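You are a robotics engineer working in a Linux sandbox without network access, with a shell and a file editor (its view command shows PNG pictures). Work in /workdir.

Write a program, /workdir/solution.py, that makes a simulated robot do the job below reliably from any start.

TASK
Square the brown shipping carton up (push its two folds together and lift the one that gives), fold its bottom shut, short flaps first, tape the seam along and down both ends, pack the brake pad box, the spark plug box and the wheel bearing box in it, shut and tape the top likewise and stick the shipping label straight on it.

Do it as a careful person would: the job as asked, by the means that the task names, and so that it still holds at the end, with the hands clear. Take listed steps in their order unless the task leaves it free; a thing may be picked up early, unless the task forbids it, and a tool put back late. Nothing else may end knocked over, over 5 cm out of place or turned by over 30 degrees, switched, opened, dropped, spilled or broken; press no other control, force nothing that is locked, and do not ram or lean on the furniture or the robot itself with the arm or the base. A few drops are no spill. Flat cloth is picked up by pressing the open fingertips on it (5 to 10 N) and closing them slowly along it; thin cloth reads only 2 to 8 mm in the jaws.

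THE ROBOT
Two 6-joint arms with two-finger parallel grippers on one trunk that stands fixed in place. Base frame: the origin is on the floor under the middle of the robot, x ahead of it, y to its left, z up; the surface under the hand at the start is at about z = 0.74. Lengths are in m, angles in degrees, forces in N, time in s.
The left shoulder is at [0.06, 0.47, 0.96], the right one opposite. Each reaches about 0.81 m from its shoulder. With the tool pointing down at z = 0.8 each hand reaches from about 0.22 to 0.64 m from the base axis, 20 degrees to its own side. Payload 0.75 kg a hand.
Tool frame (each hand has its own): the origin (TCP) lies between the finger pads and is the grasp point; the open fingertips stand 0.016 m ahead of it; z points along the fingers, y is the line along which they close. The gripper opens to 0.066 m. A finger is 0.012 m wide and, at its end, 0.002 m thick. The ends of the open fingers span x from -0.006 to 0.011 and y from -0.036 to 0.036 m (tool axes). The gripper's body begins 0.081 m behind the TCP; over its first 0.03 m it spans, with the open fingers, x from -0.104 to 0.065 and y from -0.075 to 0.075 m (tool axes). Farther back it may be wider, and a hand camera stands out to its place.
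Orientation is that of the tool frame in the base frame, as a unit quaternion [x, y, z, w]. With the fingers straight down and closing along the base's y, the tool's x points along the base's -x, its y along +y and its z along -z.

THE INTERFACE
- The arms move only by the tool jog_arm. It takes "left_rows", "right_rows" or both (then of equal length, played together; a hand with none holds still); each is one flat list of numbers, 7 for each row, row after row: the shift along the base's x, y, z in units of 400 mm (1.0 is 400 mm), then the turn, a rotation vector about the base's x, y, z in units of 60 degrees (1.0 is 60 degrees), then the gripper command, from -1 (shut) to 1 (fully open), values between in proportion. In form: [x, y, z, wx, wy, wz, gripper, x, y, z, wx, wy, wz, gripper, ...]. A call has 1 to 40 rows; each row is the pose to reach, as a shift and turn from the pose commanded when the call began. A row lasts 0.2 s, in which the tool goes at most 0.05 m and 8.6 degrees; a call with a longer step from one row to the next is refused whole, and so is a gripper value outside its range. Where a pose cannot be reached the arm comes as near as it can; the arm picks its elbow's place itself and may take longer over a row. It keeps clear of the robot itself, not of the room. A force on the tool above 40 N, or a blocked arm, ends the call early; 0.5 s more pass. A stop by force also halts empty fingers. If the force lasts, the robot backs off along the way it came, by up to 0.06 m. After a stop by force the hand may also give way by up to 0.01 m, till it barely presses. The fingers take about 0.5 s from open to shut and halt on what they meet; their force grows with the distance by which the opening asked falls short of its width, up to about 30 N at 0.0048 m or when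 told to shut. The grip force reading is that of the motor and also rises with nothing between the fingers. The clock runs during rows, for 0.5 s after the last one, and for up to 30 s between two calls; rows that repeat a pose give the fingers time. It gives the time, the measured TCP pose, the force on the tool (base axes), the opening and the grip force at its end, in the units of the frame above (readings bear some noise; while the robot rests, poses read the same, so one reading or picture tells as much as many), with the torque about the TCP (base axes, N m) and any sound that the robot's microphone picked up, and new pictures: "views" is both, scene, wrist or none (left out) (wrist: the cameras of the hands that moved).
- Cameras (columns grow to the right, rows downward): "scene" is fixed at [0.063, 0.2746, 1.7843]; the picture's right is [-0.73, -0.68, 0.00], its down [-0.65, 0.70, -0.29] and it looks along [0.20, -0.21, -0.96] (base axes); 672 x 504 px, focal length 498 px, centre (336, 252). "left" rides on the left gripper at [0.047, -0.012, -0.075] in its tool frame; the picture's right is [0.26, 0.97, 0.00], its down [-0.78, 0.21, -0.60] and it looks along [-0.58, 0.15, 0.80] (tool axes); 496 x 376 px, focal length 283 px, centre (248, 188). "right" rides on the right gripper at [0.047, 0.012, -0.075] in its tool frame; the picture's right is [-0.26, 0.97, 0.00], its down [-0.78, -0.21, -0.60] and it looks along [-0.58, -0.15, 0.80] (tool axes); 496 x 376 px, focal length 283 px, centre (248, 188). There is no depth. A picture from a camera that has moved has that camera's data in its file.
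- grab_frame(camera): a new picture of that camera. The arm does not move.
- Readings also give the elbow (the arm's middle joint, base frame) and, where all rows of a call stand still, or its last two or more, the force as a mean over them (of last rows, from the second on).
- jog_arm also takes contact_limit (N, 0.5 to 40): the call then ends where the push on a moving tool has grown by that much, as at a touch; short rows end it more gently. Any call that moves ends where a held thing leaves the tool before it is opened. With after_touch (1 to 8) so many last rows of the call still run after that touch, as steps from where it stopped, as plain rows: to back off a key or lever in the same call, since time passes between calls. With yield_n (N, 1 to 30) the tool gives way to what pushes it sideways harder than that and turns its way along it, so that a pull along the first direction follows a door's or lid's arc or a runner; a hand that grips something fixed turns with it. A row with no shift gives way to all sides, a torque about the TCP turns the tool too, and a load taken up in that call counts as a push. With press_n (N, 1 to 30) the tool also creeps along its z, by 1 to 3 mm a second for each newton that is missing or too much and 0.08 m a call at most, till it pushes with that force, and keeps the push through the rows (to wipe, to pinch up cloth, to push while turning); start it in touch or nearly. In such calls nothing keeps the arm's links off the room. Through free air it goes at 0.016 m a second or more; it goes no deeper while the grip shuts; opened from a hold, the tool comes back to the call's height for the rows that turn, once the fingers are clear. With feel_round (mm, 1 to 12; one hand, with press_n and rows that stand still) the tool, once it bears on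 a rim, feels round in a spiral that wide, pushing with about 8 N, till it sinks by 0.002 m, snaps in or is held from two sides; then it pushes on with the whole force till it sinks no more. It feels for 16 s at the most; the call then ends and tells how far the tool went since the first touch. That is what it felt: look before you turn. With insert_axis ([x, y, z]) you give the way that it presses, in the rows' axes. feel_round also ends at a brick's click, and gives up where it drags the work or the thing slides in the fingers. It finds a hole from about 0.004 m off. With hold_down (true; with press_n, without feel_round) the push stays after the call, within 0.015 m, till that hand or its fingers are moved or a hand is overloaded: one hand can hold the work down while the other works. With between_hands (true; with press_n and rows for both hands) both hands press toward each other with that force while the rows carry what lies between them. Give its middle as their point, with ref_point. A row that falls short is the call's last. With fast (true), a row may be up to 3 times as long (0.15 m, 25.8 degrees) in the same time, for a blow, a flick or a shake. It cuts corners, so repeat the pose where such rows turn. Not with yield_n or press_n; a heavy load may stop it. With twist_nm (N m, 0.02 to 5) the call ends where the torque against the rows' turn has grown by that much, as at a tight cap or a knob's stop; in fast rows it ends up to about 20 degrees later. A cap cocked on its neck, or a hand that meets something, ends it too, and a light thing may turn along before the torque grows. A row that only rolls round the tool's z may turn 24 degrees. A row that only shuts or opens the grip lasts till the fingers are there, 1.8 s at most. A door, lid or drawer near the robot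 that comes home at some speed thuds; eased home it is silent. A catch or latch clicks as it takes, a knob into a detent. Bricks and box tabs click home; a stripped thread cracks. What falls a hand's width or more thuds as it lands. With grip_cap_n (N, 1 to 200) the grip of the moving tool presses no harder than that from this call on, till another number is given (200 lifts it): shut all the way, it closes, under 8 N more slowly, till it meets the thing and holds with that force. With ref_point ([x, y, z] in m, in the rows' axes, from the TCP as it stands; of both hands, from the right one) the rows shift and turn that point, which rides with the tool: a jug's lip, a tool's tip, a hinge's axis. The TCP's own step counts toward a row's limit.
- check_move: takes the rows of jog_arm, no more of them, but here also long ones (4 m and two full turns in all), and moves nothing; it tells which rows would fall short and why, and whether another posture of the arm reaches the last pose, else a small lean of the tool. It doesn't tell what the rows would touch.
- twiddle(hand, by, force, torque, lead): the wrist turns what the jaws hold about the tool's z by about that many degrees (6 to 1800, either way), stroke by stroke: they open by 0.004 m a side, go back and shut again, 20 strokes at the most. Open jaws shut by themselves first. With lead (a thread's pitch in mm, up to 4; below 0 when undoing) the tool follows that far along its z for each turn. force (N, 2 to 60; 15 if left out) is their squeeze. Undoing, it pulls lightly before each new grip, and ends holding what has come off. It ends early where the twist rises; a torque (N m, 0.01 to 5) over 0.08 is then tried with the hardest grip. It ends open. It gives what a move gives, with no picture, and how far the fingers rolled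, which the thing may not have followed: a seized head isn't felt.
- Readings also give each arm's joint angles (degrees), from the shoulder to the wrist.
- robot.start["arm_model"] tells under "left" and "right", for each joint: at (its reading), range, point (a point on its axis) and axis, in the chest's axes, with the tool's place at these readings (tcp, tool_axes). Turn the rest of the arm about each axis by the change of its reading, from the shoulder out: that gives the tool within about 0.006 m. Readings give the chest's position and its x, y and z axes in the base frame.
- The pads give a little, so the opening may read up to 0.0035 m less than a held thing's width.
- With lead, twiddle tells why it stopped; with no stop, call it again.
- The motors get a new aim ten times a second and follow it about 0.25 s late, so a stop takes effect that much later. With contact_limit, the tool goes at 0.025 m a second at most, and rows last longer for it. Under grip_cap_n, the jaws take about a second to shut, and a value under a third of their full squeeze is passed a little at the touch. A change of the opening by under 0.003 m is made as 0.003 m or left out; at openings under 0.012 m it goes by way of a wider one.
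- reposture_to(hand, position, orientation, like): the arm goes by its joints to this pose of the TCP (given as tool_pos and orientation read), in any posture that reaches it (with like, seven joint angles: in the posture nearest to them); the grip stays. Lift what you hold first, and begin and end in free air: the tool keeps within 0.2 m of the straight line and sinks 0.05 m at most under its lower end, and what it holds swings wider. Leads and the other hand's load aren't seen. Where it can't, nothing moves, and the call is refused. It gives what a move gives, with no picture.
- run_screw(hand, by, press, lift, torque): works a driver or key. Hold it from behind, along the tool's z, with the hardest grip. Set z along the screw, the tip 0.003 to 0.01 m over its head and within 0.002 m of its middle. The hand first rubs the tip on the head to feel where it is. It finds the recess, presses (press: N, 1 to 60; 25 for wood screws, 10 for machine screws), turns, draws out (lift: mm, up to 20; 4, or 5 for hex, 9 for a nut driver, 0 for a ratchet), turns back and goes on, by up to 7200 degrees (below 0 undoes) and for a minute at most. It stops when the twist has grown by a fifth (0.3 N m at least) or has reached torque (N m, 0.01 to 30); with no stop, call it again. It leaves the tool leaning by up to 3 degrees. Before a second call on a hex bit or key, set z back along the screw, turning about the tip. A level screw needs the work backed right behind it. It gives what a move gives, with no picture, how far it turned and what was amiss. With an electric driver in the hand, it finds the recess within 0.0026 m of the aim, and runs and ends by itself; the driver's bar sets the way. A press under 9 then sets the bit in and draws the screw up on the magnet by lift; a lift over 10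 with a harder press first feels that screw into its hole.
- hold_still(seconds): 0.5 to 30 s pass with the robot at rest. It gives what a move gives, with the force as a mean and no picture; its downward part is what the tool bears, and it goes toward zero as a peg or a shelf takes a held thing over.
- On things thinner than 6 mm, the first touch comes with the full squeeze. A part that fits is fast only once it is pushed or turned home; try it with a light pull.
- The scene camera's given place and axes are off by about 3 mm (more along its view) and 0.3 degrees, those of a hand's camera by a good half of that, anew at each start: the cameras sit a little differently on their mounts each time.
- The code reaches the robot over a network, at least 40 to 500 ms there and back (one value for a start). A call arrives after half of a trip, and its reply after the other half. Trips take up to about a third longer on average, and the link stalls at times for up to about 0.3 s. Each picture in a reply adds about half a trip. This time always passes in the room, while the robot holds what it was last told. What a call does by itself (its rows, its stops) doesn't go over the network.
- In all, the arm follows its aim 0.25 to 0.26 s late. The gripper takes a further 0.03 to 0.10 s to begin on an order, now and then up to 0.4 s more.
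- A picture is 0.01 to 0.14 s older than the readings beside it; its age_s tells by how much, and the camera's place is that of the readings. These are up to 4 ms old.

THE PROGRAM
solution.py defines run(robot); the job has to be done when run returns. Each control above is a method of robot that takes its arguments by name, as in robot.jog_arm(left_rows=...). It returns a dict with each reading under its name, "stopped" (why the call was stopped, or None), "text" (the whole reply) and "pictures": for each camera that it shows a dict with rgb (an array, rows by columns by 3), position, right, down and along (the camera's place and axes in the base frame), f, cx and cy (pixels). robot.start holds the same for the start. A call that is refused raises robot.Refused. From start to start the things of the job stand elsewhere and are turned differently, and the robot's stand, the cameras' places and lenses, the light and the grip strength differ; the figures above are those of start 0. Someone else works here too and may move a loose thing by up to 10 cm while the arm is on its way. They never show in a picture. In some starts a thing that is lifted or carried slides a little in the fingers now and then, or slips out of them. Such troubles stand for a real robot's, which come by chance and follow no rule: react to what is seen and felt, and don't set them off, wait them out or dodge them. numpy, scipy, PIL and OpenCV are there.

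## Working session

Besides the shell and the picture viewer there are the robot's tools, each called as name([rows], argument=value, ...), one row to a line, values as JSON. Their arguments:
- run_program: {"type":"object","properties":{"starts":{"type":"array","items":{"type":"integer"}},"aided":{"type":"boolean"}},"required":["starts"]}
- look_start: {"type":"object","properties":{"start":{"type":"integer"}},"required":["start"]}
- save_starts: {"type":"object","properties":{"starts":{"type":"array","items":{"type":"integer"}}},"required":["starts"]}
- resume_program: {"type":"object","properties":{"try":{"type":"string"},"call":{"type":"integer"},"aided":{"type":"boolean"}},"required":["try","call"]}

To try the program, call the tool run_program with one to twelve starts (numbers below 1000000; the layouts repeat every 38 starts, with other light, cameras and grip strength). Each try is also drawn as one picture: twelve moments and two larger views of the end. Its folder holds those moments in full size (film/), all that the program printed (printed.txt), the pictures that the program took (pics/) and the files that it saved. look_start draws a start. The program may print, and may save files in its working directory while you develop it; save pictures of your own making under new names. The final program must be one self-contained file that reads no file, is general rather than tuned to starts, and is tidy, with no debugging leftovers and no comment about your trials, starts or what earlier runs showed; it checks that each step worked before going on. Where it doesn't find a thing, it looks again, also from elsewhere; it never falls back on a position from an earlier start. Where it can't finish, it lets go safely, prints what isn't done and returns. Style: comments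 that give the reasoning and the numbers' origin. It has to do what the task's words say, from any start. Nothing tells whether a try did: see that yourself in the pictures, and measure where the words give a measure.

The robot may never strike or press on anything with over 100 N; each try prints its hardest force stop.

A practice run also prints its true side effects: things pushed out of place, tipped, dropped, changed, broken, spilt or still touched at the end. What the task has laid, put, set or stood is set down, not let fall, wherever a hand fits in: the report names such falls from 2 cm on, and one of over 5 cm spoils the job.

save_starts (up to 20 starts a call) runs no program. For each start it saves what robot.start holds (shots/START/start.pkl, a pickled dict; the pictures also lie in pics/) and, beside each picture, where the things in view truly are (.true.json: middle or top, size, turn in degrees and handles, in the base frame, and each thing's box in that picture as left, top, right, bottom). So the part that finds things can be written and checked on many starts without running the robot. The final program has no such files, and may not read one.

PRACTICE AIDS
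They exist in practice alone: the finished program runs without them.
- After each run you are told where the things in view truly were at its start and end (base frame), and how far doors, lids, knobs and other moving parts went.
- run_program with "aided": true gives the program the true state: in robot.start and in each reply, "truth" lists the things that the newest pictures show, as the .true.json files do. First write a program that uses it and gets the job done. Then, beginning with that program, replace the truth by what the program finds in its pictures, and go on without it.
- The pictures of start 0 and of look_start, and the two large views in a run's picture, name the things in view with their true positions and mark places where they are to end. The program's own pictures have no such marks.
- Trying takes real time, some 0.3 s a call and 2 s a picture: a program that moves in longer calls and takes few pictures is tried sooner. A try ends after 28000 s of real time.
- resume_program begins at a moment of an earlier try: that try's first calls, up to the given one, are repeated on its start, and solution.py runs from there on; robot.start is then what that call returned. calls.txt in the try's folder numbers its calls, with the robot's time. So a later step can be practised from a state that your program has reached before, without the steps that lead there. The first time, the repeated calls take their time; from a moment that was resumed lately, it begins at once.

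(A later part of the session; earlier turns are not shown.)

run_program(starts=[12,16,17,18,19,21,22,23,25,26,27,28], aided=true)

```text
start 12: the program ran to its end; ended at 1385 s after 633 calls; force stops 0; side effects: none; picture: runs/105_start12/film.png
truly, at the start (base frame, m): brown shipping carton middle [0.458, 0.155, 0.742], turned -90.0 degrees; brake pad box middle [0.421, 0.425, 0.755], turned 24.0 degrees; brown shipping carton inside top [0.413, 0.155, 0.828], turned -90.0 degrees; spark plug box middle [0.36, 0.321, 0.752], turned 157.0 degrees; wheel bearing box middle [0.323, -0.24, 0.752], turned -84.0 degrees; shipping label middle [0.543, 0.405, 0.815], turned -90.0 degrees; brown shipping carton back bottom flap middle [0.364, -0.015, 0.752], turned to 0.0 degrees (shut 90.0, open 0.0); label feeder middle [0.569, 0.405, 0.777], turned -90.0 degrees; brown shipping carton left bottom flap middle [0.368, 0.19, 0.749], turned to 0.0 degrees (shut 90.0, open 0.0); brown shipping carton back wall middle [0.458, -0.015, 0.752], turned to 178.0 degrees (shut 90.0, open 0.0); brown shipping carton left wall middle [0.458, 0.19, 0.749], turned to 2.0 degrees (shut 90.0, open 0.0); brown shipping carton front bottom flap middle [0.364, 0.155, 0.742], turned to 0.0 degrees (shut 90.0, open 0.0); brown shipping carton left top flap middle [0.548, 0.19, 0.749], turned to 0.0 degrees (shut 90.0, open 0.0); brown shipping carton front top flap middle [0.552, 0.155, 0.742], turned to 0.0 degrees (shut 90.0, open 0.0); brown shipping carton back top flap middle [0.552, -0.015, 0.752], turned to 0.0 degrees (shut 90.0, open 0.0); red tape gun middle [0.482, -0.281, 0.769], turned 10.0 degrees
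truly, at the end (base frame, m): shipping label middle [0.543, 0.405, 0.815], turned -90.0 degrees
truly, parts that move: brown shipping carton back bottom flap turns from 90 (shut) to 0 (open) degrees: 0 at the start, -2.1 to 90.4 on the way, 90 at the end; brown shipping carton left bottom flap turns from 90 (shut) to 0 (open) degrees: 0 at the start, 0 to 155.6 on the way, 89.7 at the end; brown shipping carton back wall turns from 90 (shut) to 0 (open) degrees: 178 at the start, 45 to 178 on the way, 92.2 at the end; brown shipping carton left wall turns from 90 (shut) to 0 (open) degrees: 2 at the start, 2 to 135 on the way, 87.7 at the end; brown shipping carton front bottom flap turns from 90 (shut) to 0 (open) degrees: 0 at the start, -3.3 to 90.4 on the way, 90 at the end; brown shipping carton left top flap turns from 90 (shut) to 0 (open) degrees: 0 at the start, 0 to 153.5 on the way, 93.7 at the end; brown shipping carton front top flap turns from 90 (shut) to 0 (open) degrees: 0 at the start, -3.4 to 90.4 on the way, 90.3 at the end; brown shipping carton back top flap turns from 90 (shut) to 0 (open) degrees: 0 at the start, -0.1 to 90.4 on the way, 90.4 at the end

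start 16: the program ran to its end; ended at 1435 s after 639 calls; force stops 0; side effects: none; picture: runs/105_start16/film.png
truly, at the start (base frame, m): brake pad box middle [0.445, 0.274, 0.755], turned -155.0 degrees; brown shipping carton inside top [0.387, -0.012, 0.828], turned -70.0 degrees; spark plug box middle [0.351, 0.333, 0.752], turned -84.0 degrees; wheel bearing box middle [0.328, -0.313, 0.752], turned -68.0 degrees; shipping label middle [0.563, 0.283, 0.815], turned -114.0 degrees; label feeder middle [0.587, 0.273, 0.777], turned -114.0 degrees; brown shipping carton left bottom flap middle [0.332, 0.005, 0.749], turned to 0.0 degrees (shut 90.0, open 0.0); brown shipping carton front bottom flap middle [0.34, -0.029, 0.742], turned to 0.0 degrees (shut 90.0, open 0.0); brown shipping carton left top flap middle [0.501, 0.066, 0.749], turned to 0.0 degrees (shut 90.0, open 0.0); brown shipping carton left wall middle [0.417, 0.036, 0.749], turned to 2.0 degrees (shut 90.0, open 0.0); brown shipping carton back bottom flap middle [0.398, -0.189, 0.752], turned to 0.0 degrees (shut 90.0, open 0.0); brown shipping carton front top flap middle [0.517, 0.035, 0.742], turned to 0.0 degrees (shut 90.0, open 0.0); brown shipping carton back wall middle [0.486, -0.157, 0.752], turned to 178.0 degrees (shut 90.0, open 0.0); brown shipping carton back top flap middle [0.575, -0.125, 0.752], turned to 0.0 degrees (shut 90.0, open 0.0)
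truly, at the end (base frame, m): shipping label middle [0.37, 0.035, 0.845], turned -110.0 degrees
truly, parts that move: brown shipping carton left bottom flap turns from 90 (shut) to 0 (open) degrees: 0 at the start, 0 to 154 on the way, 89.7 at the end; brown shipping carton front bottom flap turns from 90 (shut) to 0 (open) degrees: 0 at the start, -2.7 to 90.4 on the way, 90 at the end; brown shipping carton left top flap turns from 90 (shut) to 0 (open) degrees: 0 at the start, 0 to 154.1 on the way, 94.1 at the end; brown shipping carton left wall turns from 90 (shut) to 0 (open) degrees: 2 at the start, 2 to 135 on the way, 87.7 at the end; brown shipping carton back bottom flap turns from 90 (shut) to 0 (open) degrees: 0 at the start, -1.5 to 90.5 on the way, 90 at the end; brown shipping carton front top flap turns from 90 (shut) to 0 (open) degrees: 0 at the start, -0.1 to 90.4 on the way, 90.2 at the end; brown shipping carton back wall turns from 90 (shut) to 0 (open) degrees: 178 at the start, 45 to 178 on the way, 92.3 at the end; brown shipping carton back top flap turns from 90 (shut) to 0 (open) degrees: 0 at the start, -1.4 to 90.4 on the way, 90.3 at the end

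start 17: the program ran to its end; ended at 1296 s after 639 calls; force stops 0; side effects: none; picture: runs/105_start17/film.png
truly, at the start (base frame, m): brake pad box middle [0.321, 0.48, 0.755], turned -113.0 degrees; brown shipping carton inside top [0.43, 0.153, 0.828], turned -108.0 degrees; spark plug box middle [0.288, 0.285, 0.752], turned 179.0 degrees; wheel bearing box middle [0.324, -0.16, 0.752], turned -89.0 degrees; shipping label middle [0.542, 0.401, 0.815], turned -62.0 degrees; brown shipping carton back bottom flap middle [0.331, 0.006, 0.752], turned to 0.0 degrees (shut 90.0, open 0.0); brown shipping carton back wall middle [0.421, -0.022, 0.752], turned to 178.0 degrees (shut 90.0, open 0.0); label feeder middle [0.565, 0.413, 0.777], turned -62.0 degrees; brown shipping carton front bottom flap middle [0.383, 0.168, 0.742], turned to 0.0 degrees (shut 90.0, open 0.0); brown shipping carton left bottom flap middle [0.397, 0.2, 0.749], turned to 0.0 degrees (shut 90.0, open 0.0); brown shipping carton back top flap middle [0.51, -0.05, 0.752], turned to 0.0 degrees (shut 90.0, open 0.0); brown shipping carton left wall middle [0.483, 0.173, 0.749], turned to 2.0 degrees (shut 90.0, open 0.0); brown shipping carton front top flap middle [0.562, 0.111, 0.742], turned to 0.0 degrees (shut 90.0, open 0.0); brown shipping carton left top flap middle [0.569, 0.146, 0.749], turned to 0.0 degrees (shut 90.0, open 0.0); red tape gun middle [0.471, -0.281, 0.769], turned 4.0 degrees
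truly, at the end (base frame, m): brown shipping carton middle [0.337, -0.085, 0.792], turned 161.0 degrees; shipping label middle [0.372, 0.037, 0.845], turned -108.0 degrees
truly, parts that move: brown shipping carton back bottom flap turns from 90 (shut) to 0 (open) degrees: 0 at the start, -1.8 to 90.4 on the way, 90 at the end; brown shipping carton back wall turns from 90 (shut) to 0 (open) degrees: 178 at the start, 45 to 178 on the way, 92.2 at the end; brown shipping carton front bottom flap turns from 90 (shut) to 0 (open) degrees: 0 at the start, -2.7 to 90.5 on the way, 90 at the end; brown shipping carton left bottom flap turns from 90 (shut) to 0 (open) degrees: 0 at the start, 0 to 153.9 on the way, 89.8 at the end; brown shipping carton back top flap turns from 90 (shut) to 0 (open) degrees: 0 at the start, -3.4 to 90.4 on the way, 90.3 at the end; brown shipping carton left wall turns from 90 (shut) to 0 (open) degrees: 2 at the start, 2 to 135 on the way, 87.8 at the end; brown shipping carton front top flap turns from 90 (shut) to 0 (open) degrees: 0 at the start, -0.7 to 90.4 on the way, 90.3 at the end; brown shipping carton left top flap turns from 90 (shut) to 0 (open) degrees: 0 at the start, 0 to 154.2 on the way, 94.1 at the end

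start 18: the program ran to its end; ended at 1270 s after 645 calls; force stops 0; side effects: none; picture: runs/105_start18/film.png
truly, at the start (base frame, m): brown shipping carton middle [0.358, 0.105, 0.742], turned -90.0 degrees; brake pad box middle [0.309, 0.423, 0.755], turned 10.0 degrees; brown shipping carton inside top [0.313, 0.105, 0.828], turned -90.0 degrees; spark plug box middle [0.343, 0.31, 0.752], turned -13.0 degrees; wheel bearing box middle [0.223, -0.29, 0.752], turned -84.0 degrees; shipping label middle [0.443, 0.355, 0.815], turned -90.0 degrees; brown shipping carton back bottom flap middle [0.264, -0.065, 0.752], turned to 0.0 degrees (shut 90.0, open 0.0); brown shipping carton back wall middle [0.358, -0.065, 0.752], turned to 178.0 degrees (shut 90.0, open 0.0); label feeder middle [0.469, 0.355, 0.777], turned -90.0 degrees; brown shipping carton front bottom flap middle [0.264, 0.105, 0.742], turned to 0.0 degrees (shut 90.0, open 0.0); brown shipping carton left bottom flap middle [0.268, 0.14, 0.749], turned to 0.0 degrees (shut 90.0, open 0.0); brown shipping carton left wall middle [0.358, 0.14, 0.749], turned to 2.0 degrees (shut 90.0, open 0.0); brown shipping carton back top flap middle [0.452, -0.065, 0.752], turned to 0.0 degrees (shut 90.0, open 0.0); brown shipping carton front top flap middle [0.452, 0.105, 0.742], turned to 0.0 degrees (shut 90.0, open 0.0); brown shipping carton left top flap middle [0.448, 0.14, 0.749], turned to 0.0 degrees (shut 90.0, open 0.0); red tape gun middle [0.382, -0.331, 0.769], turned 10.0 degrees
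truly, at the end (base frame, m): brown shipping carton middle [0.331, -0.075, 0.792], turned 161.0 degrees; shipping label middle [0.443, 0.355, 0.815], turned -90.0 degrees; label feeder middle [0.469, 0.355, 0.777], turned -90.0 degrees; red tape gun middle [0.396, -0.329, 0.769], turned 10.0 degrees
truly, parts that move: brown shipping carton back bottom flap turns from 90 (shut) to 0 (open) degrees: 0 at the start, -2.5 to 90.4 on the way, 90 at the end; brown shipping carton back wall turns from 90 (shut) to 0 (open) degrees: 178 at the start, 45 to 178 on the way, 92.2 at the end; brown shipping carton front bottom flap turns from 90 (shut) to 0 (open) degrees: 0 at the start, -3.8 to 90.4 on the way, 90 at the end; brown shipping carton left bottom flap turns from 90 (shut) to 0 (open) degrees: 0 at the start, 0 to 153.5 on the way, 89.7 at the end; brown shipping carton left wall turns from 90 (shut) to 0 (open) degrees: 2 at the start, 2 to 135 on the way, 87.8 at the end; brown shipping carton back top flap turns from 90 (shut) to 0 (open) degrees: 0 at the start, -1.9 to 90.4 on the way, 90.3 at the end; brown shipping carton front top flap turns from 90 (shut) to 0 (open) degrees: 0 at the start, -0.9 to 90.4 on the way, 90.3 at the end; brown shipping carton left top flap turns from 90 (shut) to 0 (open) degrees: 0 at the start, 0 to 154.2 on the way, 94.1 at the end

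start 19: the program ran to its end; ended at 1398 s after 650 calls; force stops 0; side effects: none; picture: runs/105_start19/film.png
truly, at the start (base frame, m): brown shipping carton middle [0.472, 0.061, 0.742], turned -95.0 degrees; brake pad box middle [0.472, 0.379, 0.755], turned 12.0 degrees; brown shipping carton inside top [0.427, 0.065, 0.828], turned -95.0 degrees; spark plug box middle [0.432, 0.237, 0.752], turned 8.0 degrees; wheel bearing box middle [0.352, -0.304, 0.752], turned -72.0 degrees; shipping label middle [0.637, 0.376, 0.815], turned -71.0 degrees; brown shipping carton back bottom flap middle [0.365, -0.101, 0.752], turned to 0.0 degrees (shut 90.0, open 0.0); brown shipping carton back wall middle [0.458, -0.108, 0.752], turned to 178.0 degrees (shut 90.0, open 0.0); brown shipping carton front bottom flap middle [0.378, 0.069, 0.742], turned to 0.0 degrees (shut 90.0, open 0.0); brown shipping carton left bottom flap middle [0.385, 0.103, 0.749], turned to 0.0 degrees (shut 90.0, open 0.0); brown shipping carton left wall middle [0.475, 0.096, 0.749], turned to 2.0 degrees (shut 90.0, open 0.0); brown shipping carton back top flap middle [0.552, -0.116, 0.752], turned to 0.0 degrees (shut 90.0, open 0.0); brown shipping carton front top flap middle [0.565, 0.053, 0.742], turned to 0.0 degrees (shut 90.0, open 0.0); brown shipping carton left top flap middle [0.564, 0.089, 0.749], turned to 0.0 degrees (shut 90.0, open 0.0); red tape gun middle [0.577, -0.31, 0.769], turned 22.0 degrees
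truly, at the end (base frame, m): brown shipping carton middle [0.385, -0.084, 0.792], turned 163.0 degrees; shipping label middle [0.421, 0.044, 0.845], turned -107.0 degrees
truly, parts that move: brown shipping carton back bottom flap turns from 90 (shut) to 0 (open) degrees: 0 at the start, -1.2 to 90.3 on the way, 90 at the end; brown shipping carton back wall turns from 90 (shut) to 0 (open) degrees: 178 at the start, 45 to 178 on the way, 92.3 at the end; brown shipping carton front bottom flap turns from 90 (shut) to 0 (open) degrees: 0 at the start, -1.5 to 90.4 on the way, 90 at the end; brown shipping carton left bottom flap turns from 90 (shut) to 0 (open) degrees: 0 at the start, 0 to 154.8 on the way, 89.7 at the end; brown shipping carton left wall turns from 90 (shut) to 0 (open) degrees: 2 at the start, 2 to 135 on the way, 87.7 at the end; brown shipping carton back top flap turns from 90 (shut) to 0 (open) degrees: 0 at the start, -1.3 to 90.4 on the way, 90.3 at the end; brown shipping carton front top flap turns from 90 (shut) to 0 (open) degrees: 0 at the start, -2.7 to 90.4 on the way, 90.3 at the end; brown shipping carton left top flap turns from 90 (shut) to 0 (open) degrees: 0 at the start, 0 to 153.7 on the way, 93.8 at the end

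start 21: the program ran to its end; ended at 1550 s after 640 calls; force stops 0; side effects: none; picture: runs/105_start21/film.png
truly, at the start (base frame, m): brown shipping carton middle [0.358, 0.105, 0.742], turned -90.0 degrees; brake pad box middle [0.36, 0.42, 0.755], turned 90.0 degrees; brown shipping carton inside top [0.313, 0.105, 0.828], turned -90.0 degrees; spark plug box middle [0.242, 0.338, 0.752], turned -104.0 degrees; wheel bearing box middle [0.223, -0.29, 0.752], turned -84.0 degrees; shipping label middle [0.443, 0.355, 0.815], turned -90.0 degrees; brown shipping carton back bottom flap middle [0.264, -0.065, 0.752], turned to 0.0 degrees (shut 90.0, open 0.0); brown shipping carton back wall middle [0.358, -0.065, 0.752], turned to 178.0 degrees (shut 90.0, open 0.0); brown shipping carton front bottom flap middle [0.264, 0.105, 0.742], turned to 0.0 degrees (shut 90.0, open 0.0); brown shipping carton left bottom flap middle [0.268, 0.14, 0.749], turned to 0.0 degrees (shut 90.0, open 0.0); brown shipping carton left wall middle [0.358, 0.14, 0.749], turned to 2.0 degrees (shut 90.0, open 0.0); label feeder middle [0.469, 0.355, 0.777], turned -90.0 degrees; brown shipping carton back top flap middle [0.452, -0.065, 0.752], turned to 0.0 degrees (shut 90.0, open 0.0); brown shipping carton front top flap middle [0.452, 0.105, 0.742], turned to 0.0 degrees (shut 90.0, open 0.0); brown shipping carton left top flap middle [0.448, 0.14, 0.749], turned to 0.0 degrees (shut 90.0, open 0.0); red tape gun middle [0.382, -0.331, 0.769], turned 10.0 degrees
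truly, at the end (base frame, m): brown shipping carton middle [0.339, -0.087, 0.792], turned 161.0 degrees; shipping label middle [0.379, 0.037, 0.845], turned -108.0 degrees; label feeder middle [0.469, 0.355, 0.777], turned -90.0 degrees; red tape gun middle [0.412, -0.329, 0.769], turned 10.0 degrees
truly, parts that move: brown shipping carton back bottom flap turns from 90 (shut) to 0 (open) degrees: 0 at the start, -2.9 to 90.4 on the way, 90 at the end; brown shipping carton back wall turns from 90 (shut) to 0 (open) degrees: 178 at the start, 45 to 178 on the way, 92.2 at the end; brown shipping carton front bottom flap turns from 90 (shut) to 0 (open) degrees: 0 at the start, -4.8 to 90.4 on the way, 90 at the end; brown shipping carton left bottom flap turns from 90 (shut) to 0 (open) degrees: 0 at the start, 0 to 153.8 on the way, 89.7 at the end; brown shipping carton left wall turns from 90 (shut) to 0 (open) degrees: 2 at the start, 2 to 135 on the way, 87.9 at the end; brown shipping carton back top flap turns from 90 (shut) to 0 (open) degrees: 0 at the start, -1 to 90.4 on the way, 90.3 at the end; brown shipping carton front top flap turns from 90 (shut) to 0 (open) degrees: 0 at the start, -2.3 to 90.4 on the way, 90.3 at the end; brown shipping carton left top flap turns from 90 (shut) to 0 (open) degrees: 0 at the start, 0 to 153.6 on the way, 93.7 at the end

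start 22: the program ran to its end; ended at 1315 s after 639 calls; force stops 0; side effects: none; picture: runs/105_start22/film.png
truly, at the start (base frame, m): brake pad box middle [0.438, 0.341, 0.755], turned -96.0 degrees; brown shipping carton inside top [0.413, 0.155, 0.828], turned -90.0 degrees; spark plug box middle [0.368, 0.483, 0.752], turned -90.0 degrees; wheel bearing box middle [0.323, -0.24, 0.752], turned -84.0 degrees; shipping label middle [0.543, 0.405, 0.815], turned -90.0 degrees; brown shipping carton back bottom flap middle [0.364, -0.015, 0.752], turned to 0.0 degrees (shut 90.0, open 0.0); brown shipping carton front bottom flap middle [0.364, 0.155, 0.742], turned to 0.0 degrees (shut 90.0, open 0.0); brown shipping carton back wall middle [0.458, -0.015, 0.752], turned to 178.0 degrees (shut 90.0, open 0.0); brown shipping carton left bottom flap middle [0.368, 0.19, 0.749], turned to 0.0 degrees (shut 90.0, open 0.0); brown shipping carton left wall middle [0.458, 0.19, 0.749], turned to 2.0 degrees (shut 90.0, open 0.0); brown shipping carton back top flap middle [0.552, -0.015, 0.752], turned to 0.0 degrees (shut 90.0, open 0.0); label feeder middle [0.569, 0.405, 0.777], turned -90.0 degrees; brown shipping carton front top flap middle [0.552, 0.155, 0.742], turned to 0.0 degrees (shut 90.0, open 0.0); brown shipping carton left top flap middle [0.548, 0.19, 0.749], turned to 0.0 degrees (shut 90.0, open 0.0); red tape gun middle [0.482, -0.281, 0.769], turned 10.0 degrees
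truly, at the end (base frame, m): shipping label middle [0.368, 0.027, 0.845], turned -108.0 degrees
truly, parts that move: brown shipping carton back bottom flap turns from 90 (shut) to 0 (open) degrees: 0 at the start, -2.4 to 90.4 on the way, 90 at the end; brown shipping carton front bottom flap turns from 90 (shut) to 0 (open) degrees: 0 at the start, -3.4 to 90.4 on the way, 90 at the end; brown shipping carton back wall turns from 90 (shut) to 0 (open) degrees: 178 at the start, 45 to 178 on the way, 92.3 at the end; brown shipping carton left bottom flap turns from 90 (shut) to 0 (open) degrees: 0 at the start, 0 to 153.1 on the way, 89.7 at the end; brown shipping carton left wall turns from 90 (shut) to 0 (open) degrees: 2 at the start, 2 to 135 on the way, 87.7 at the end; brown shipping carton back top flap turns from 90 (shut) to 0 (open) degrees: 0 at the start, -1.9 to 90.4 on the way, 90.3 at the end; brown shipping carton front top flap turns from 90 (shut) to 0 (open) degrees: 0 at the start, -2.5 to 90.4 on the way, 90.3 at the end; brown shipping carton left top flap turns from 90 (shut) to 0 (open) degrees: 0 at the start, 0 to 154.7 on the way, 94.4 at the end

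start 23: the program ran to its end; ended at 1311 s after 643 calls; force stops 0; side effects: none; picture: runs/105_start23/film.png
truly, at the start (base frame, m): brown shipping carton middle [0.455, 0.179, 0.742], turned -88.0 degrees; brake pad box middle [0.374, 0.517, 0.755], turned -30.0 degrees; brown shipping carton inside top [0.41, 0.177, 0.828], turned -88.0 degrees; spark plug box middle [0.336, 0.357, 0.752], turned 19.0 degrees; wheel bearing box middle [0.256, -0.19, 0.752], turned -78.0 degrees; shipping label middle [0.585, 0.374, 0.815], turned -83.0 degrees; brown shipping carton back bottom flap middle [0.366, 0.006, 0.752], turned to 0.0 degrees (shut 90.0, open 0.0); brown shipping carton back wall middle [0.46, 0.009, 0.752], turned to 178.0 degrees (shut 90.0, open 0.0); brown shipping carton front bottom flap middle [0.361, 0.176, 0.742], turned to 0.0 degrees (shut 90.0, open 0.0); brown shipping carton back top flap middle [0.554, 0.012, 0.752], turned to 0.0 degrees (shut 90.0, open 0.0); brown shipping carton left bottom flap middle [0.364, 0.211, 0.749], turned to 0.0 degrees (shut 90.0, open 0.0); brown shipping carton left wall middle [0.454, 0.214, 0.749], turned to 2.0 degrees (shut 90.0, open 0.0); brown shipping carton front top flap middle [0.548, 0.182, 0.742], turned to 0.0 degrees (shut 90.0, open 0.0); brown shipping carton left top flap middle [0.543, 0.217, 0.749], turned to 0.0 degrees (shut 90.0, open 0.0); label feeder middle [0.611, 0.377, 0.777], turned -83.0 degrees; red tape gun middle [0.475, -0.306, 0.769], turned 31.0 degrees
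truly, at the end (base frame, m): brown shipping carton middle [0.332, -0.087, 0.792], turned 162.0 degrees; shipping label middle [0.369, 0.042, 0.845], turned -108.0 degrees
truly, parts that move: brown shipping carton back bottom flap turns from 90 (shut) to 0 (open) degrees: 0 at the start, -1.1 to 90.4 on the way, 90 at the end; brown shipping carton back wall turns from 90 (shut) to 0 (open) degrees: 178 at the start, 45 to 178 on the way, 92.3 at the end; brown shipping carton front bottom flap turns from 90 (shut) to 0 (open) degrees: 0 at the start, -2.3 to 90.4 on the way, 90 at the end; brown shipping carton back top flap turns from 90 (shut) to 0 (open) degrees: 0 at the start, -1.1 to 90.4 on the way, 90.3 at the end; brown shipping carton left bottom flap turns from 90 (shut) to 0 (open) degrees: 0 at the start, 0 to 153.6 on the way, 89.8 at the end; brown shipping carton left wall turns from 90 (shut) to 0 (open) degrees: 2 at the start, 2 to 135 on the way, 87.7 at the end; brown shipping carton front top flap turns from 90 (shut) to 0 (open) degrees: 0 at the start, -1.5 to 90.4 on the way, 90.3 at the end; brown shipping carton left top flap turns from 90 (shut) to 0 (open) degrees: 0 at the start, 0 to 154 on the way, 94 at the end

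start 25: the program ran to its end; ended at 1294 s after 667 calls; force stops 0; side effects: none; picture: runs/105_start25/film.png
truly, at the start (base frame, m): brown shipping carton middle [0.42, 0.035, 0.742], turned -98.0 degrees; brake pad box middle [0.332, 0.333, 0.755], turned 6.0 degrees; brown shipping carton inside top [0.375, 0.041, 0.828], turned -98.0 degrees; spark plug box middle [0.4, 0.223, 0.752], turned 23.0 degrees; wheel bearing box middle [0.317, -0.336, 0.752], turned -114.0 degrees; shipping label middle [0.547, 0.285, 0.815], turned -53.0 degrees; brown shipping carton back bottom flap middle [0.304, -0.121, 0.752], turned to 0.0 degrees (shut 90.0, open 0.0); brown shipping carton back wall middle [0.397, -0.133, 0.752], turned to 178.0 degrees (shut 90.0, open 0.0); brown shipping carton back top flap middle [0.49, -0.146, 0.752], turned to 0.0 degrees (shut 90.0, open 0.0); brown shipping carton front bottom flap middle [0.327, 0.047, 0.742], turned to 0.0 degrees (shut 90.0, open 0.0); brown shipping carton left bottom flap middle [0.335, 0.082, 0.749], turned to 0.0 degrees (shut 90.0, open 0.0); brown shipping carton left wall middle [0.424, 0.07, 0.749], turned to 2.0 degrees (shut 90.0, open 0.0); brown shipping carton front top flap middle [0.513, 0.023, 0.742], turned to 0.0 degrees (shut 90.0, open 0.0); brown shipping carton left top flap middle [0.513, 0.058, 0.749], turned to 0.0 degrees (shut 90.0, open 0.0); label feeder middle [0.568, 0.3, 0.777], turned -53.0 degrees
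truly, at the end (base frame, m): shipping label middle [0.547, 0.285, 0.815], turned -53.0 degrees
truly, parts that move: brown shipping carton back bottom flap turns from 90 (shut) to 0 (open) degrees: 0 at the start, -1.5 to 90.4 on the way, 90 at the end; brown shipping carton back wall turns from 90 (shut) to 0 (open) degrees: 178 at the start, 45 to 178 on the way, 92.2 at the end; brown shipping carton back top flap turns from 90 (shut) to 0 (open) degrees: 0 at the start, -1.4 to 90.4 on the way, 90.4 at the end; brown shipping carton front bottom flap turns from 90 (shut) to 0 (open) degrees: 0 at the start, -1.6 to 90.4 on the way, 90 at the end; brown shipping carton left bottom flap turns from 90 (shut) to 0 (open) degrees: 0 at the start, 0 to 154.6 on the way, 89.8 at the end; brown shipping carton left wall turns from 90 (shut) to 0 (open) degrees: 2 at the start, 2 to 135 on the way, 87.8 at the end; brown shipping carton front top flap turns from 90 (shut) to 0 (open) degrees: 0 at the start, -1.4 to 90.4 on the way, 90.3 at the end; brown shipping carton left top flap turns from 90 (shut) to 0 (open) degrees: 0 at the start, 0 to 153.9 on the way, 93.9 at the end

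start 26: the program ran to its end; ended at 1592 s after 795 calls; force stops 0; side effects: none; picture: runs/105_start26/film.png
truly, at the start (base frame, m): brown shipping carton middle [0.408, 0.155, 0.742], turned -90.0 degrees; brake pad box middle [0.367, 0.402, 0.755], turned -174.0 degrees; brown shipping carton inside top [0.363, 0.155, 0.828], turned -90.0 degrees; spark plug box middle [0.273, 0.38, 0.752], turned -94.0 degrees; wheel bearing box middle [0.273, -0.24, 0.752], turned -84.0 degrees; shipping label middle [0.493, 0.405, 0.815], turned -90.0 degrees; brown shipping carton back bottom flap middle [0.314, -0.015, 0.752], turned to 0.0 degrees (shut 90.0, open 0.0); brown shipping carton back wall middle [0.408, -0.015, 0.752], turned to 178.0 degrees (shut 90.0, open 0.0); brown shipping carton front bottom flap middle [0.314, 0.155, 0.742], turned to 0.0 degrees (shut 90.0, open 0.0); brown shipping carton left bottom flap middle [0.318, 0.19, 0.749], turned to 0.0 degrees (shut 90.0, open 0.0); brown shipping carton back top flap middle [0.502, -0.015, 0.752], turned to 0.0 degrees (shut 90.0, open 0.0); brown shipping carton left wall middle [0.408, 0.19, 0.749], turned to 2.0 degrees (shut 90.0, open 0.0); brown shipping carton front top flap middle [0.502, 0.155, 0.742], turned to 0.0 degrees (shut 90.0, open 0.0); brown shipping carton left top flap middle [0.498, 0.19, 0.749], turned to 0.0 degrees (shut 90.0, open 0.0); red tape gun middle [0.432, -0.281, 0.769], turned 10.0 degrees; label feeder middle [0.519, 0.405, 0.777], turned -90.0 degrees
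truly, at the end (base frame, m): brown shipping carton middle [0.328, -0.109, 0.792], turned 160.0 degrees; shipping label middle [0.493, 0.405, 0.815], turned -90.0 degrees; label feeder middle [0.519, 0.405, 0.777], turned -90.0 degrees
truly, parts that move: brown shipping carton back bottom flap turns from 90 (shut) to 0 (open) degrees: 0 at the start, -2.4 to 90.4 on the way, 90 at the end; brown shipping carton back wall turns from 90 (shut) to 0 (open) degrees: 178 at the start, 45 to 178 on the way, 92.2 at the end; brown shipping carton front bottom flap turns from 90 (shut) to 0 (open) degrees: 0 at the start, -3.7 to 90.4 on the way, 90 at the end; brown shipping carton left bottom flap turns from 90 (shut) to 0 (open) degrees: 0 at the start, 0 to 153.6 on the way, 89.7 at the end; brown shipping carton back top flap turns from 90 (shut) to 0 (open) degrees: 0 at the start, -0.8 to 90.4 on the way, 90.4 at the end; brown shipping carton left wall turns from 90 (shut) to 0 (open) degrees: 2 at the start, 2 to 135 on the way, 87.8 at the end; brown shipping carton front top flap turns from 90 (shut) to 0 (open) degrees: 0 at the start, -4.3 to 90.4 on the way, 90.3 at the end; brown shipping carton left top flap turns from 90 (shut) to 0 (open) degrees: 0 at the start, 0 to 153.7 on the way, 93.7 at the end

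start 27: the program ran to its end; ended at 1501 s after 662 calls; force stops 1, the hardest at 63 N; side effects: none; picture: runs/105_start27/film.png
truly, at the start (base frame, m): brown shipping carton middle [0.408, 0.055, 0.742], turned -90.0 degrees; brake pad box middle [0.324, 0.36, 0.755], turned -13.0 degrees; brown shipping carton inside top [0.363, 0.055, 0.828], turned -90.0 degrees; spark plug box middle [0.276, 0.241, 0.752], turned -120.0 degrees; wheel bearing box middle [0.273, -0.34, 0.752], turned -84.0 degrees; shipping label middle [0.493, 0.305, 0.815], turned -90.0 degrees; brown shipping carton back bottom flap middle [0.314, -0.115, 0.752], turned to 0.0 degrees (shut 90.0, open 0.0); brown shipping carton back wall middle [0.408, -0.115, 0.752], turned to 178.0 degrees (shut 90.0, open 0.0); brown shipping carton front bottom flap middle [0.314, 0.055, 0.742], turned to 0.0 degrees (shut 90.0, open 0.0); brown shipping carton left bottom flap middle [0.318, 0.09, 0.749], turned to 0.0 degrees (shut 90.0, open 0.0); label feeder middle [0.519, 0.305, 0.777], turned -90.0 degrees; brown shipping carton left wall middle [0.408, 0.09, 0.749], turned to 2.0 degrees (shut 90.0, open 0.0); brown shipping carton back top flap middle [0.502, -0.115, 0.752], turned to 0.0 degrees (shut 90.0, open 0.0); brown shipping carton front top flap middle [0.502, 0.055, 0.742], turned to 0.0 degrees (shut 90.0, open 0.0); brown shipping carton left top flap middle [0.498, 0.09, 0.749], turned to 0.0 degrees (shut 90.0, open 0.0); red tape gun middle [0.432, -0.381, 0.769], turned 10.0 degrees
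truly, at the end (base frame, m): brown shipping carton middle [0.333, -0.085, 0.792], turned 162.0 degrees; shipping label middle [0.372, 0.048, 0.845], turned -109.0 degrees; red tape gun middle [0.436, -0.383, 0.769], turned 9.0 degrees
truly, parts that move: brown shipping carton back bottom flap turns from 90 (shut) to 0 (open) degrees: 0 at the start, -3.4 to 90.5 on the way, 90 at the end; brown shipping carton back wall turns from 90 (shut) to 0 (open) degrees: 178 at the start, 45 to 178 on the way, 92.2 at the end; brown shipping carton front bottom flap turns from 90 (shut) to 0 (open) degrees: 0 at the start, -4.3 to 90.5 on the way, 90 at the end; brown shipping carton left bottom flap turns from 90 (shut) to 0 (open) degrees: 0 at the start, 0 to 155.2 on the way, 89.8 at the end; brown shipping carton left wall turns from 90 (shut) to 0 (open) degrees: 2 at the start, 2 to 135 on the way, 87.8 at the end; brown shipping carton back top flap turns from 90 (shut) to 0 (open) degrees: 0 at the start, -2.1 to 90.4 on the way, 90.3 at the end; brown shipping carton front top flap turns from 90 (shut) to 0 (open) degrees: 0 at the start, -2.7 to 90.4 on the way, 90.3 at the end; brown shipping carton left top flap turns from 90 (shut) to 0 (open) degrees: 0 at the start, 0 to 153.7 on the way, 93.8 at the end

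start 28: the program ran to its end; ended at 1397 s after 642 calls; force stops 0; side effects: none; picture: runs/105_start28/film.png
truly, at the start (base frame, m): brown shipping carton middle [0.46, 0.05, 0.742], turned -101.0 degrees; brake pad box middle [0.38, 0.39, 0.755], turned 51.0 degrees; brown shipping carton inside top [0.416, 0.059, 0.828], turned -101.0 degrees; spark plug box middle [0.311, 0.248, 0.752], turned 145.0 degrees; wheel bearing box middle [0.259, -0.297, 0.752], turned -91.0 degrees; shipping label middle [0.536, 0.366, 0.815], turned -59.0 degrees; brown shipping carton back bottom flap middle [0.334, -0.098, 0.752], turned to 0.0 degrees (shut 90.0, open 0.0); brown shipping carton back wall middle [0.426, -0.116, 0.752], turned to 178.0 degrees (shut 90.0, open 0.0); brown shipping carton front bottom flap middle [0.368, 0.069, 0.742], turned to 0.0 degrees (shut 90.0, open 0.0); brown shipping carton left bottom flap middle [0.378, 0.103, 0.749], turned to 0.0 degrees (shut 90.0, open 0.0); label feeder middle [0.558, 0.38, 0.777], turned -59.0 degrees; brown shipping carton left wall middle [0.466, 0.085, 0.749], turned to 2.0 degrees (shut 90.0, open 0.0); brown shipping carton back top flap middle [0.518, -0.134, 0.752], turned to 0.0 degrees (shut 90.0, open 0.0); brown shipping carton front top flap middle [0.552, 0.032, 0.742], turned to 0.0 degrees (shut 90.0, open 0.0); brown shipping carton left top flap middle [0.555, 0.067, 0.749], turned to 0.0 degrees (shut 90.0, open 0.0); red tape gun middle [0.463, -0.338, 0.769], turned 0.0 degrees
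truly, at the end (base frame, m): brown shipping carton middle [0.333, -0.092, 0.792], turned 159.0 degrees; shipping label middle [0.371, 0.028, 0.845], turned -111.0 degrees
truly, parts that move: brown shipping carton back bottom flap turns from 90 (shut) to 0 (open) degrees: 0 at the start, -3.7 to 90.4 on the way, 90 at the end; brown shipping carton back wall turns from 90 (shut) to 0 (open) degrees: 178 at the start, 45 to 178 on the way, 92.2 at the end; brown shipping carton front bottom flap turns from 90 (shut) to 0 (open) degrees: 0 at the start, -4.8 to 90.4 on the way, 90 at the end; brown shipping carton left bottom flap turns from 90 (shut) to 0 (open) degrees: 0 at the start, 0 to 153.4 on the way, 89.7 at the end; brown shipping carton left wall turns from 90 (shut) to 0 (open) degrees: 2 at the start, 2 to 135 on the way, 87.8 at the end; brown shipping carton back top flap turns from 90 (shut) to 0 (open) degrees: 0 at the start, -1.3 to 90.4 on the way, 90.3 at the end; brown shipping carton front top flap turns from 90 (shut) to 0 (open) degrees: 0 at the start, -6.3 to 90.4 on the way, 90.2 at the end; brown shipping carton left top flap turns from 90 (shut) to 0 (open) degrees: 0 at the start, 0 to 152.1 on the way, 92.7 at the end
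```

```bash
cd /workdir; cat > dev/s2.sh <<'E'
#!/bin/bash
# shorter summary: without the tape details
python /workdir/dev/s.py "$@" | sed -E 's/ (n[0-9]|far-[0-9.]+)\([^)]*\)/ /g; s/ rol \[[^]]*\] [0-9.]+//g; s/ back\([^)]*\)//g; s/R\(right hand out of \)/Rr/g; s/R\(left hand out of r\)/Rl/g; s/ [bt][SL]\([^)]*\)//g; s/ in[0-9.]+//g; s/sight\([0-9]+ (-?[0-9]+) [0-9]+\)/s\1/g; s/table \[[^]]*\]//; s/ +/ /g' | tr -d '\n' | sed 's/##/\n##/g'; echo
E
chmod +x dev/s2.sh; dev/s2.sh 105
```

```text
## 12: SQ [-2 2.] 0.72 slide 21.1 70.5 98.3 94.0 arc -9 arc -10 86.1 UP Rl TURN bT s-13 s3 r v7rrr v10rrrr v12rr r r r k54 k46s laid41 Rr+++ FLIP Rl SET P1 [!the hand missed the box.] P2 P3 tT s-17 s1 r SNAP v-1rrr v-4rrrr v-1rr r r r k54sr laid41 Rr++ LAB [!it is not where it was seen.] [!it is not where it was seen.] [!it is not where it was seen.] [!it is not where it was seen.] Not done: stick the label on.
## 16: SQ [1 9.] 0.74 slide 21.0 70.1 99.0 94.2 arc -5 arc -8 84.2 UP Rl TURN bT s27 s-6 r v-1rrr v-8rrr v-3rr r r k54 k46s laid35 FLIP Rl SET P1 P2 [!the hand missed the box.] P3 tT s23 s-1 r v0rrr v-5rrrr v-1rr r r sr laid36 LAB label [-3 44 0.] -1.5 1.0 All done.
## 17: SQ [1 9.] 0.73 slide slide 21.0 70.0 99.3 94.6 arc -10 arc -10 85.9 UP TURN bT s27 s1 r v2rrr v5rrr v8rr r r r k54 k46s laid37 Rr+ FLIP Rl SET P1 P2 [!the hand missed the box.] P3 tT s24 s0 r v-6rrr v-5rrrr v-3r r r sr laid43 Rr+++ LAB label [-3 41 0.] 0.6 1.0 All done.
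## 18: SQ [ 8 10.] 0.64 slide 21.1 69.6 98.5 93.7 arc -5 arc -11 86.5 UP TURN bT Rr+ s22 s0 r v-6rrr v-6rrrr v1rr r r k54 k46s laid43 FLIP Rl+ SET P1 P2 P3 BLOCKED 0 tT s30 s-5 r v-6rrr v2rrr v4r r r r sr laid41 LAB [!it is not where it was seen.] [!it is not where it was seen.] [!it is not where it was seen.] [!it is not where it was seen.] Not done: stick the label on.
## 19: SQ [ 8 -0.] 0.69 slide slide box 21.0 71.1 98.0 94.8 arc -5 arc -10 84.9 UP TURN bT Rr+ s32 s-4 r v-2rrr v1rrr v3r r r k54 k46s laid42 Rr+ FLIP SET P1 P2 P3 tT Rr+ s21 s-1 r v-5rrr v-3rrr v1r r r r sr laid43 Rr++ LAB label [-1 46 0.] 0.6 1.0 All done.
## 21: SQ [-1 -1.] 0.64 slide 21.1 69.3 98.0 93.5 arc -11 arc -11 84.6 UP Rr TURN bT s19 s-1 r v-2rrr v3rrr v6rr r r k54 k46s laid45 FLIP SET P1 slide box P2 slide box P3 tT bared 11 s21 s0 r v-3rrr v-1rrr v2r r r sr laid44 LAB label [ 1 44 0.] 0.8 1.0 All done.
## 22: SQ [2 1.] 0.76 slide slide box 20.4 70.6 98.8 94.2 arc -6 arc -10 87.5 UP Rl+ TURN bT Rr+ s30 s-4 r v-1rrr v2rrrr v8rr r r r k54 k46s laid35 Rr FLIP Rl SET P1 P2 P3 tT s39 s-4 r v-1rrr v1rrr v6r r r r k54sr laid38 LAB label [-1 43 0.] 0.2 1.0 All done.
## 23: SQ [ 4 -1.] 0.72 slide 21.1 71.0 98.2 94.1 arc -11 arc -17 arc -11 86.8 UP TURN bT Rr s29 s0 r v-1rrr v-3rrrr v0rr r r r k54 k46s laid44 Rr FLIP Rr SET P1 P2 P3 tT Rr s28 s-6 r v-4rrr v-4rrr v1r r r r sr laid44 Rr LAB [!it is not where it was seen.] [!it is not where it was seen.] label [-2 47 0.] 0.1 1.0 All done.
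## 25: SQ [-2 3.] 0.72 slide slide 21.1 71.1 97.6 94.4 arc -8 arc -11 84.7 UP TURN bT s22 s-3 r v0rrr v4rrr v8rr r r r k54 k46s laid46 FLIP SET P1 P2 P3 [!the hand missed the box.] tT s18 s0 r v-2rrr v-2rrr v3r r r r k54sr laid38 Rr++++ Rr+ LAB [!it is not where it was seen.] [!it is not where it was seen.] [!it is not where it was seen.] [!it is not where it was seen.] Not done: stick the label on.
## 26: SQ [ 2 -2.] 0.72 slide 2.0 2.0 2.0 2.0 arc -16 arc -16 arc -18 arc -16 arc -16 2.0 [!the carton does not stay open.] slide table [0.0029 0.0017] 21.3 70.1 97.9 93.8 arc -5 arc -9 85.1 UP TURN bT Rr s21 s-5 r v-1rrr v6rrr v14rr r r r k54 k46s laid42 FLIP Rr+ SET P1 P2 P3 tT s5 s-1 r v9rrr v14rr v16 v12s [!the roller is not to be seen.] s7 s-4 r v6rrr v11rrr v12r r r r k54sr laid41 Rr+ LAB [!it is not where it was seen.] [!it is not where it was seen.] [!it is not where it was seen.] [!it is not where it was seen.] Not done: stick the label on.
## 27: SQ [ 1 -4.] 0.7 slide 21.1 71.4 98.3 94.3 arc -5 arc -10 arc -11 86.7 UP TURN bT Rr++ s4 s2 r v1rrr v3rrr v8r r r k54 k46s laid47 Rr+++ FLIP SET P1 P2 P3 R(stopped in row 5 r) [!stopped in row 5 (right hand): the held thing left the tool;] R(stopped in row 7 r) [!stopped in row 7 (right hand): the force on the tool passed ] tT s-2 s3 r v5rrr v7rrr v7r r r r k54sr laid41 Rr+++ LAB label [-1 52 0.] -0.6 1.0 All done.
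## 28: SQ [-8 -2.] 0.68 slide slide 21.5 70.0 98.4 94.3 arc -11 arc -11 87.0 UP TURN bT Rr+ s-18 s-1 r v5rrr v9rrr v13r r r r k54 k46s laid41 Rr+ FLIP Rr++ SET P1 P2 P3 tT Rr++ s18 s-2 r v-1rrr v2rrr v7r r r r k54sr laid41 Rr++ LAB label [-3 40 0.] -0.2 1.0 All done.
```

```bash
cd /workdir; for s in 12 16 17 18 19 21 22 23 25 26 27 28; do echo -n "$s: "; awk '/===== stick/,0' runs/105_start$s/printed.txt | grep -E "^close|SEE label" | sed -E 's/SEE label \S+//' | head -4 | tr '\n' ' '; echo; done; python - <<'E'
import cv2,glob,numpy as np
ims=[cv2.imread(sorted(glob.glob(f'/workdir/runs/105_start{s}/fit*.jpg'))[-1]) for s in (12,18,25,26)]
cv2.imwrite('/tmp/m.png',np.vstack([np.hstack(ims[:2]),np.hstack(ims[2:])]))
E
```

```text
12:  0.96 err 2 -3 -0  close -1 3 0.9 0.49  0.96 err 2 -3 -0  close -0 3 0.9 0.48 
16:  1.00 err -0 4 -0  close -6 0 -0.0 0.95 
17:  0.96 err -2 1 -0  close -7 -3 -0.1 0.97 
18:  0.97 err 5 4 0  close -1 3 0.9 0.49  0.97 err 5 4 0  close -2 3 0.9 0.49 
19:  0.96 err 7 -8 -0  close -1 1 1.0 0.59 
21:  0.97 err -4 -2 -0  close -2 -1 0.4 0.89 
22:  0.96 err 1 1 -0  close -11 3 1.4 0.91 
23:  0.97 err 3 -2 0  close 3 2 0.8 0.49  0.97 err 3 -2 0  close 3 2 0.7 0.49 
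25:  0.98 err -1 -0 -0  close -1 1 0.6 0.48  0.98 err -1 -0 -0  close 1 4 0.5 0.48 
26:  0.96 err 6 1 0  close -3 2 1.2 0.48  0.96 err 6 1 0  close -3 2 1.3 0.48 
27:  0.97 err 2 -5 0  close 10 -2 -1.0 0.51 
28:  0.96 err -2 0 0  close -6 -2 1.6 0.95 
```

View /tmp/m.png

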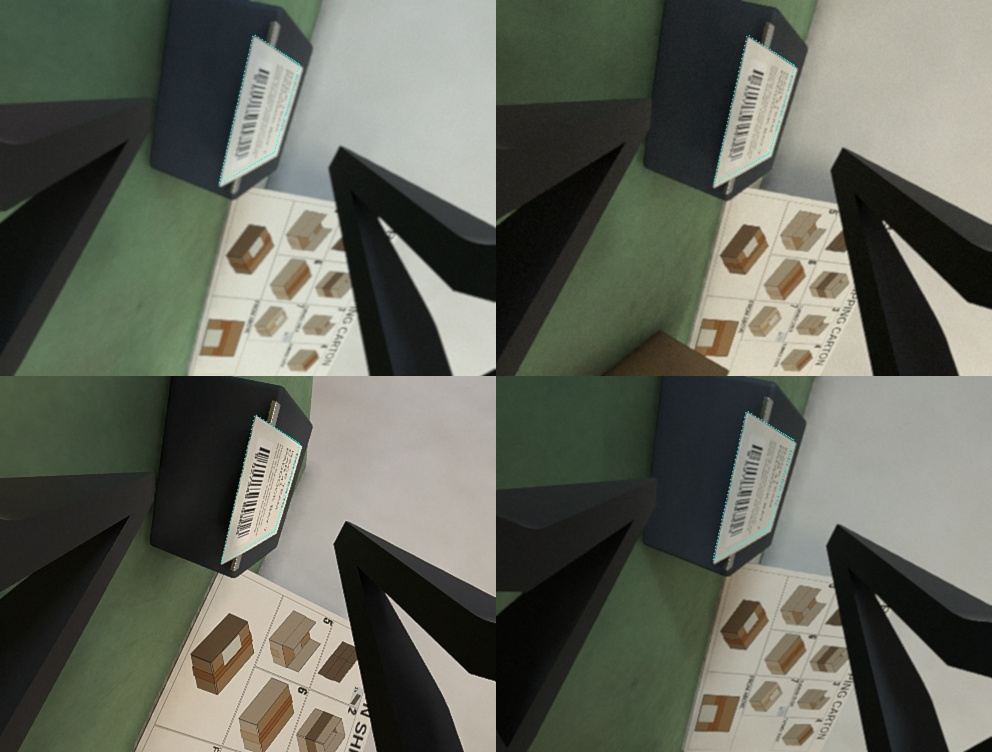

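```bash
cd /workdir; for f in runs/10[35]_start*/printed.txt; do echo -n "$(basename $(dirname $f)) "; grep -E "^(brake|spark|wheel).* box 0" $f | awk '{printf "%s%.1f ", substr($1,1,1), $NF*1000}'; echo; done; awk '/===== pack the wheel/,/===== fold/' runs/105_start27/printed.txt | cut -c1-330; grep -B3 -A4 "missed the box" runs/105_start1[26]/printed.txt | cut -c17-330
```

```text
103_start1 b51.4 s43.3 w53.6 
103_start10 b51.3 s43.2 w53.6 
103_start11 b51.5 s43.2 w53.6 
103_start15 b51.5 s43.2 w53.6 
103_start19 
103_start2 b51.4 s43.2 w53.6 
103_start20 
103_start24 b51.3 s43.2 w53.7 
103_start3 b51.3 s43.2 w53.7 
103_start5 b0.0 b51.4 s43.2 w53.8 
103_start8 b51.4 s43.3 w53.6 
103_start9 b51.5 s43.2 w53.8 
105_start12 b0.0 b51.3 s43.2 w53.7 
105_start16 b51.2 s0.0 s43.2 w53.8 
105_start17 b51.2 s0.0 s43.3 w53.8 
105_start18 b51.3 s43.3 w53.6 
105_start19 b51.4 s43.2 w53.7 
105_start21 b51.3 s43.2 w53.7 
105_start22 b51.3 s43.2 w53.7 
105_start23 b51.4 s43.0 w53.6 
105_start25 b51.3 s43.1 w0.0 w53.7 
105_start26 b51.4 s43.3 w53.8 
105_start27 b51.2 s43.2 w53.7 w53.7 
105_start28 b51.3 s43.2 w53.6 
===== pack the wheel bearing box 929.6
SEE carton (0.3561,-0.0010,-18.1) 0.84  corner 91.8 true None {}
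inside wheel bearing box 0.0
SEE wheel  (0.2757,-0.3454,-84.4) 1.00 err 3 -5 -0 
grasp right 0.02 (0.2757,-0.3454,5.6) 0
close -9 -1 0.8 1.00
wheel bearing box 0.0537
REMARK 949.6 ['stopped in row 5 (right hand): the held thing left the tool; the commanded pose is now the measured one']
Trying to pack the wheel bearing box: stopped in row 5 (right hand): the held thing left the tool; the commanded pose is now the measured one.
-- trouble   l lag [0 0 0] F [1 0 1] at [0.219 0.579 1.047] q [ 35 -32 119  -1  93   0]  r lag [0 0 0] F [0 0 1] at [ 0.268 -0.346  0.858] q [ 31  -9 139   0  50  24]
  t 949.6 ang 87.8 [0.332, -0.081, 0.792] yaw 162.0 tilt 90 {'back bot': 90, 'front bot': 90, 'left bot': 90, 'right bot': 90} [('brake', [0.339, -0.033, 0.761], -19.0, 3), ('spark', [0.364, 0.041, 0.759], -19.0, 0), ('wheel', [0.275, -0.339, 0.752], -88.0, 0), ('shipp', [0.493, 0.305, 0.815], -90.0, 0), ('red t', [0.437, -0.383
REMARK 960.1 ['stopped in row 7 (right hand): the force on the tool passed its limit at 63 N (the readings are from after the stop); the commanded pose is now the measured one']
Trying to let go: stopped in row 7 (right hand): the force on the tool passed its limit at 63 N (the readings are from after the stop); the commanded pose is now the measured one.
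SEE carton (0.3561,-0.0011,-18.1) 0.84  corner 91.7 true None {}
inside wheel bearing box 0.0
inside wheel bearing box 0.0
inside wheel bearing box 0.0
SEE wheel  (0.2779,-0.3432,-88.9) 0.97 err 3 -5 -1 
grasp right 0.021 (0.2779,-0.3432,1.1) 0
close -8 -0 1.1 0.99
wheel bearing box 0.0537
bared 0
-- down   l lag [ 0 -1  0] F [-2 -2 -3] at [0.221 0.581 1.043] q [ 34 -31 119   0  92   0]  r lag [ 0  3 -7] F [-4 -7  0] at [0.365 0.032 0.791] q [57 44 75  8 42 70]
  t 1026.2 ang 87.8 [0.332, -0.081, 0.792] yaw 162.0 tilt 90 {'back bot': 90, 'front bot': 90, 'left bot': 90, 'right bot': 90} [('wheel', [0.364, 0.036, 0.795], -108.0, 20)]
-- packed   l lag [ 0 -1  0] F [-2 -2 -2] at [0.221 0.581 1.043] q [ 34 -31 119   0  92   0]  r lag [0 0 0] F [ 1 -2 -4] at [0.368 0.041 0.971] q [57 36 53  5 72 75]
  t 1032.0 ang 87.8 [0.332, -0.081, 0.792] yaw 162.0 tilt 90 {'back bot': 90, 'left bot': 90, 'right bot': 90} [('brake', [0.339, -0.033, 0.761], -19.0, 3), ('spark', [0.364, 0.041, 0.759], -19.0, 0), ('wheel', [0.365, 0.038, 0.783], -109.0, 0)]
SEE carton (0.3562,-0.0011,-18.1) 0.84  corner 91.6 true None {}
inside wheel bearing box 0.81
inside wheel bearing box 0.81
===== fold the top's short flaps 1040.8
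/printed.txt-grasp left 0.015 (0.4238,0.4236,26.0) 0
/printed.txt-close -0 -2 -1.0 0.98
/printed.txt-brake pad box 0.0
/printed.txt:Trying to pack the brake pad box: the hand missed the box.
/printed.txt--- trouble   l lag [ 3 -1  2] F [-1  0  2] at [0.421 0.425 0.747] q [ -7  26 117   0  37 -32]  r lag [0 0 0] F [-2  3 -3] at [ 0.221 -0.58   1.041] q [-34 -31 119   0  92   0]
/printed.txt-  t 768.4 ang 87.8 [0.331, -0.076, 0.792] yaw 162.0 tilt 90 {'back bot': 90, 'left bot': 91, 'right bot': 90} [('brake', [0.44, 0.509, 0.755], 21.0, 0), ('spark', [0.36, 0.321, 0.752], 157.0, 0), ('wheel', [0.323, -0.24, 0.752], -84.0, 0), ('shipp', [0.543, 0.405, 0.815], -90.0, 0)]
/printed.txt-SEE carton (0.3542,0.0053,-17.6) 0.92  corner 92.7 true None {}
/printed.txt-inside brake pad box 0.0

/printed.txt-grasp left 0.085 (0.3520,0.3378,-80.5) 0
/printed.txt-close -3 -3 -3.8 0.72
/printed.txt-spark plug box 0.0
/printed.txt:Trying to pack the spark plug box: the hand missed the box.
/printed.txt--- trouble   l lag [1 1 0] F [ 2  0 -2] at [0.349 0.334 0.749] q [-25  20 128   0  31  60]  r lag [0 0 0] F [-2  3 -3] at [ 0.215 -0.579  1.047] q [-35 -32 119   0  94   0]
/printed.txt-  t 849.0 ang 87.7 [0.331, -0.081, 0.792] yaw 161.0 tilt 90 {'back bot': 90, 'front bot': 90, 'left bot': 90, 'right bot': 90} [('brake', [0.34, -0.032, 0.761], 162.0, 3), ('spark', [0.336, 0.244, 0.752], -84.0, 0), ('wheel', [0.328, -0.313, 0.752], -68.0, 0), ('shipp', [0.563, 0.283, 0.815], -114.0,
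/printed.txt-SEE carton (0.3528,0.0057,-18.5) 0.73  corner 90.3 true None {}
/printed.txt-inside spark plug box 0.0
```

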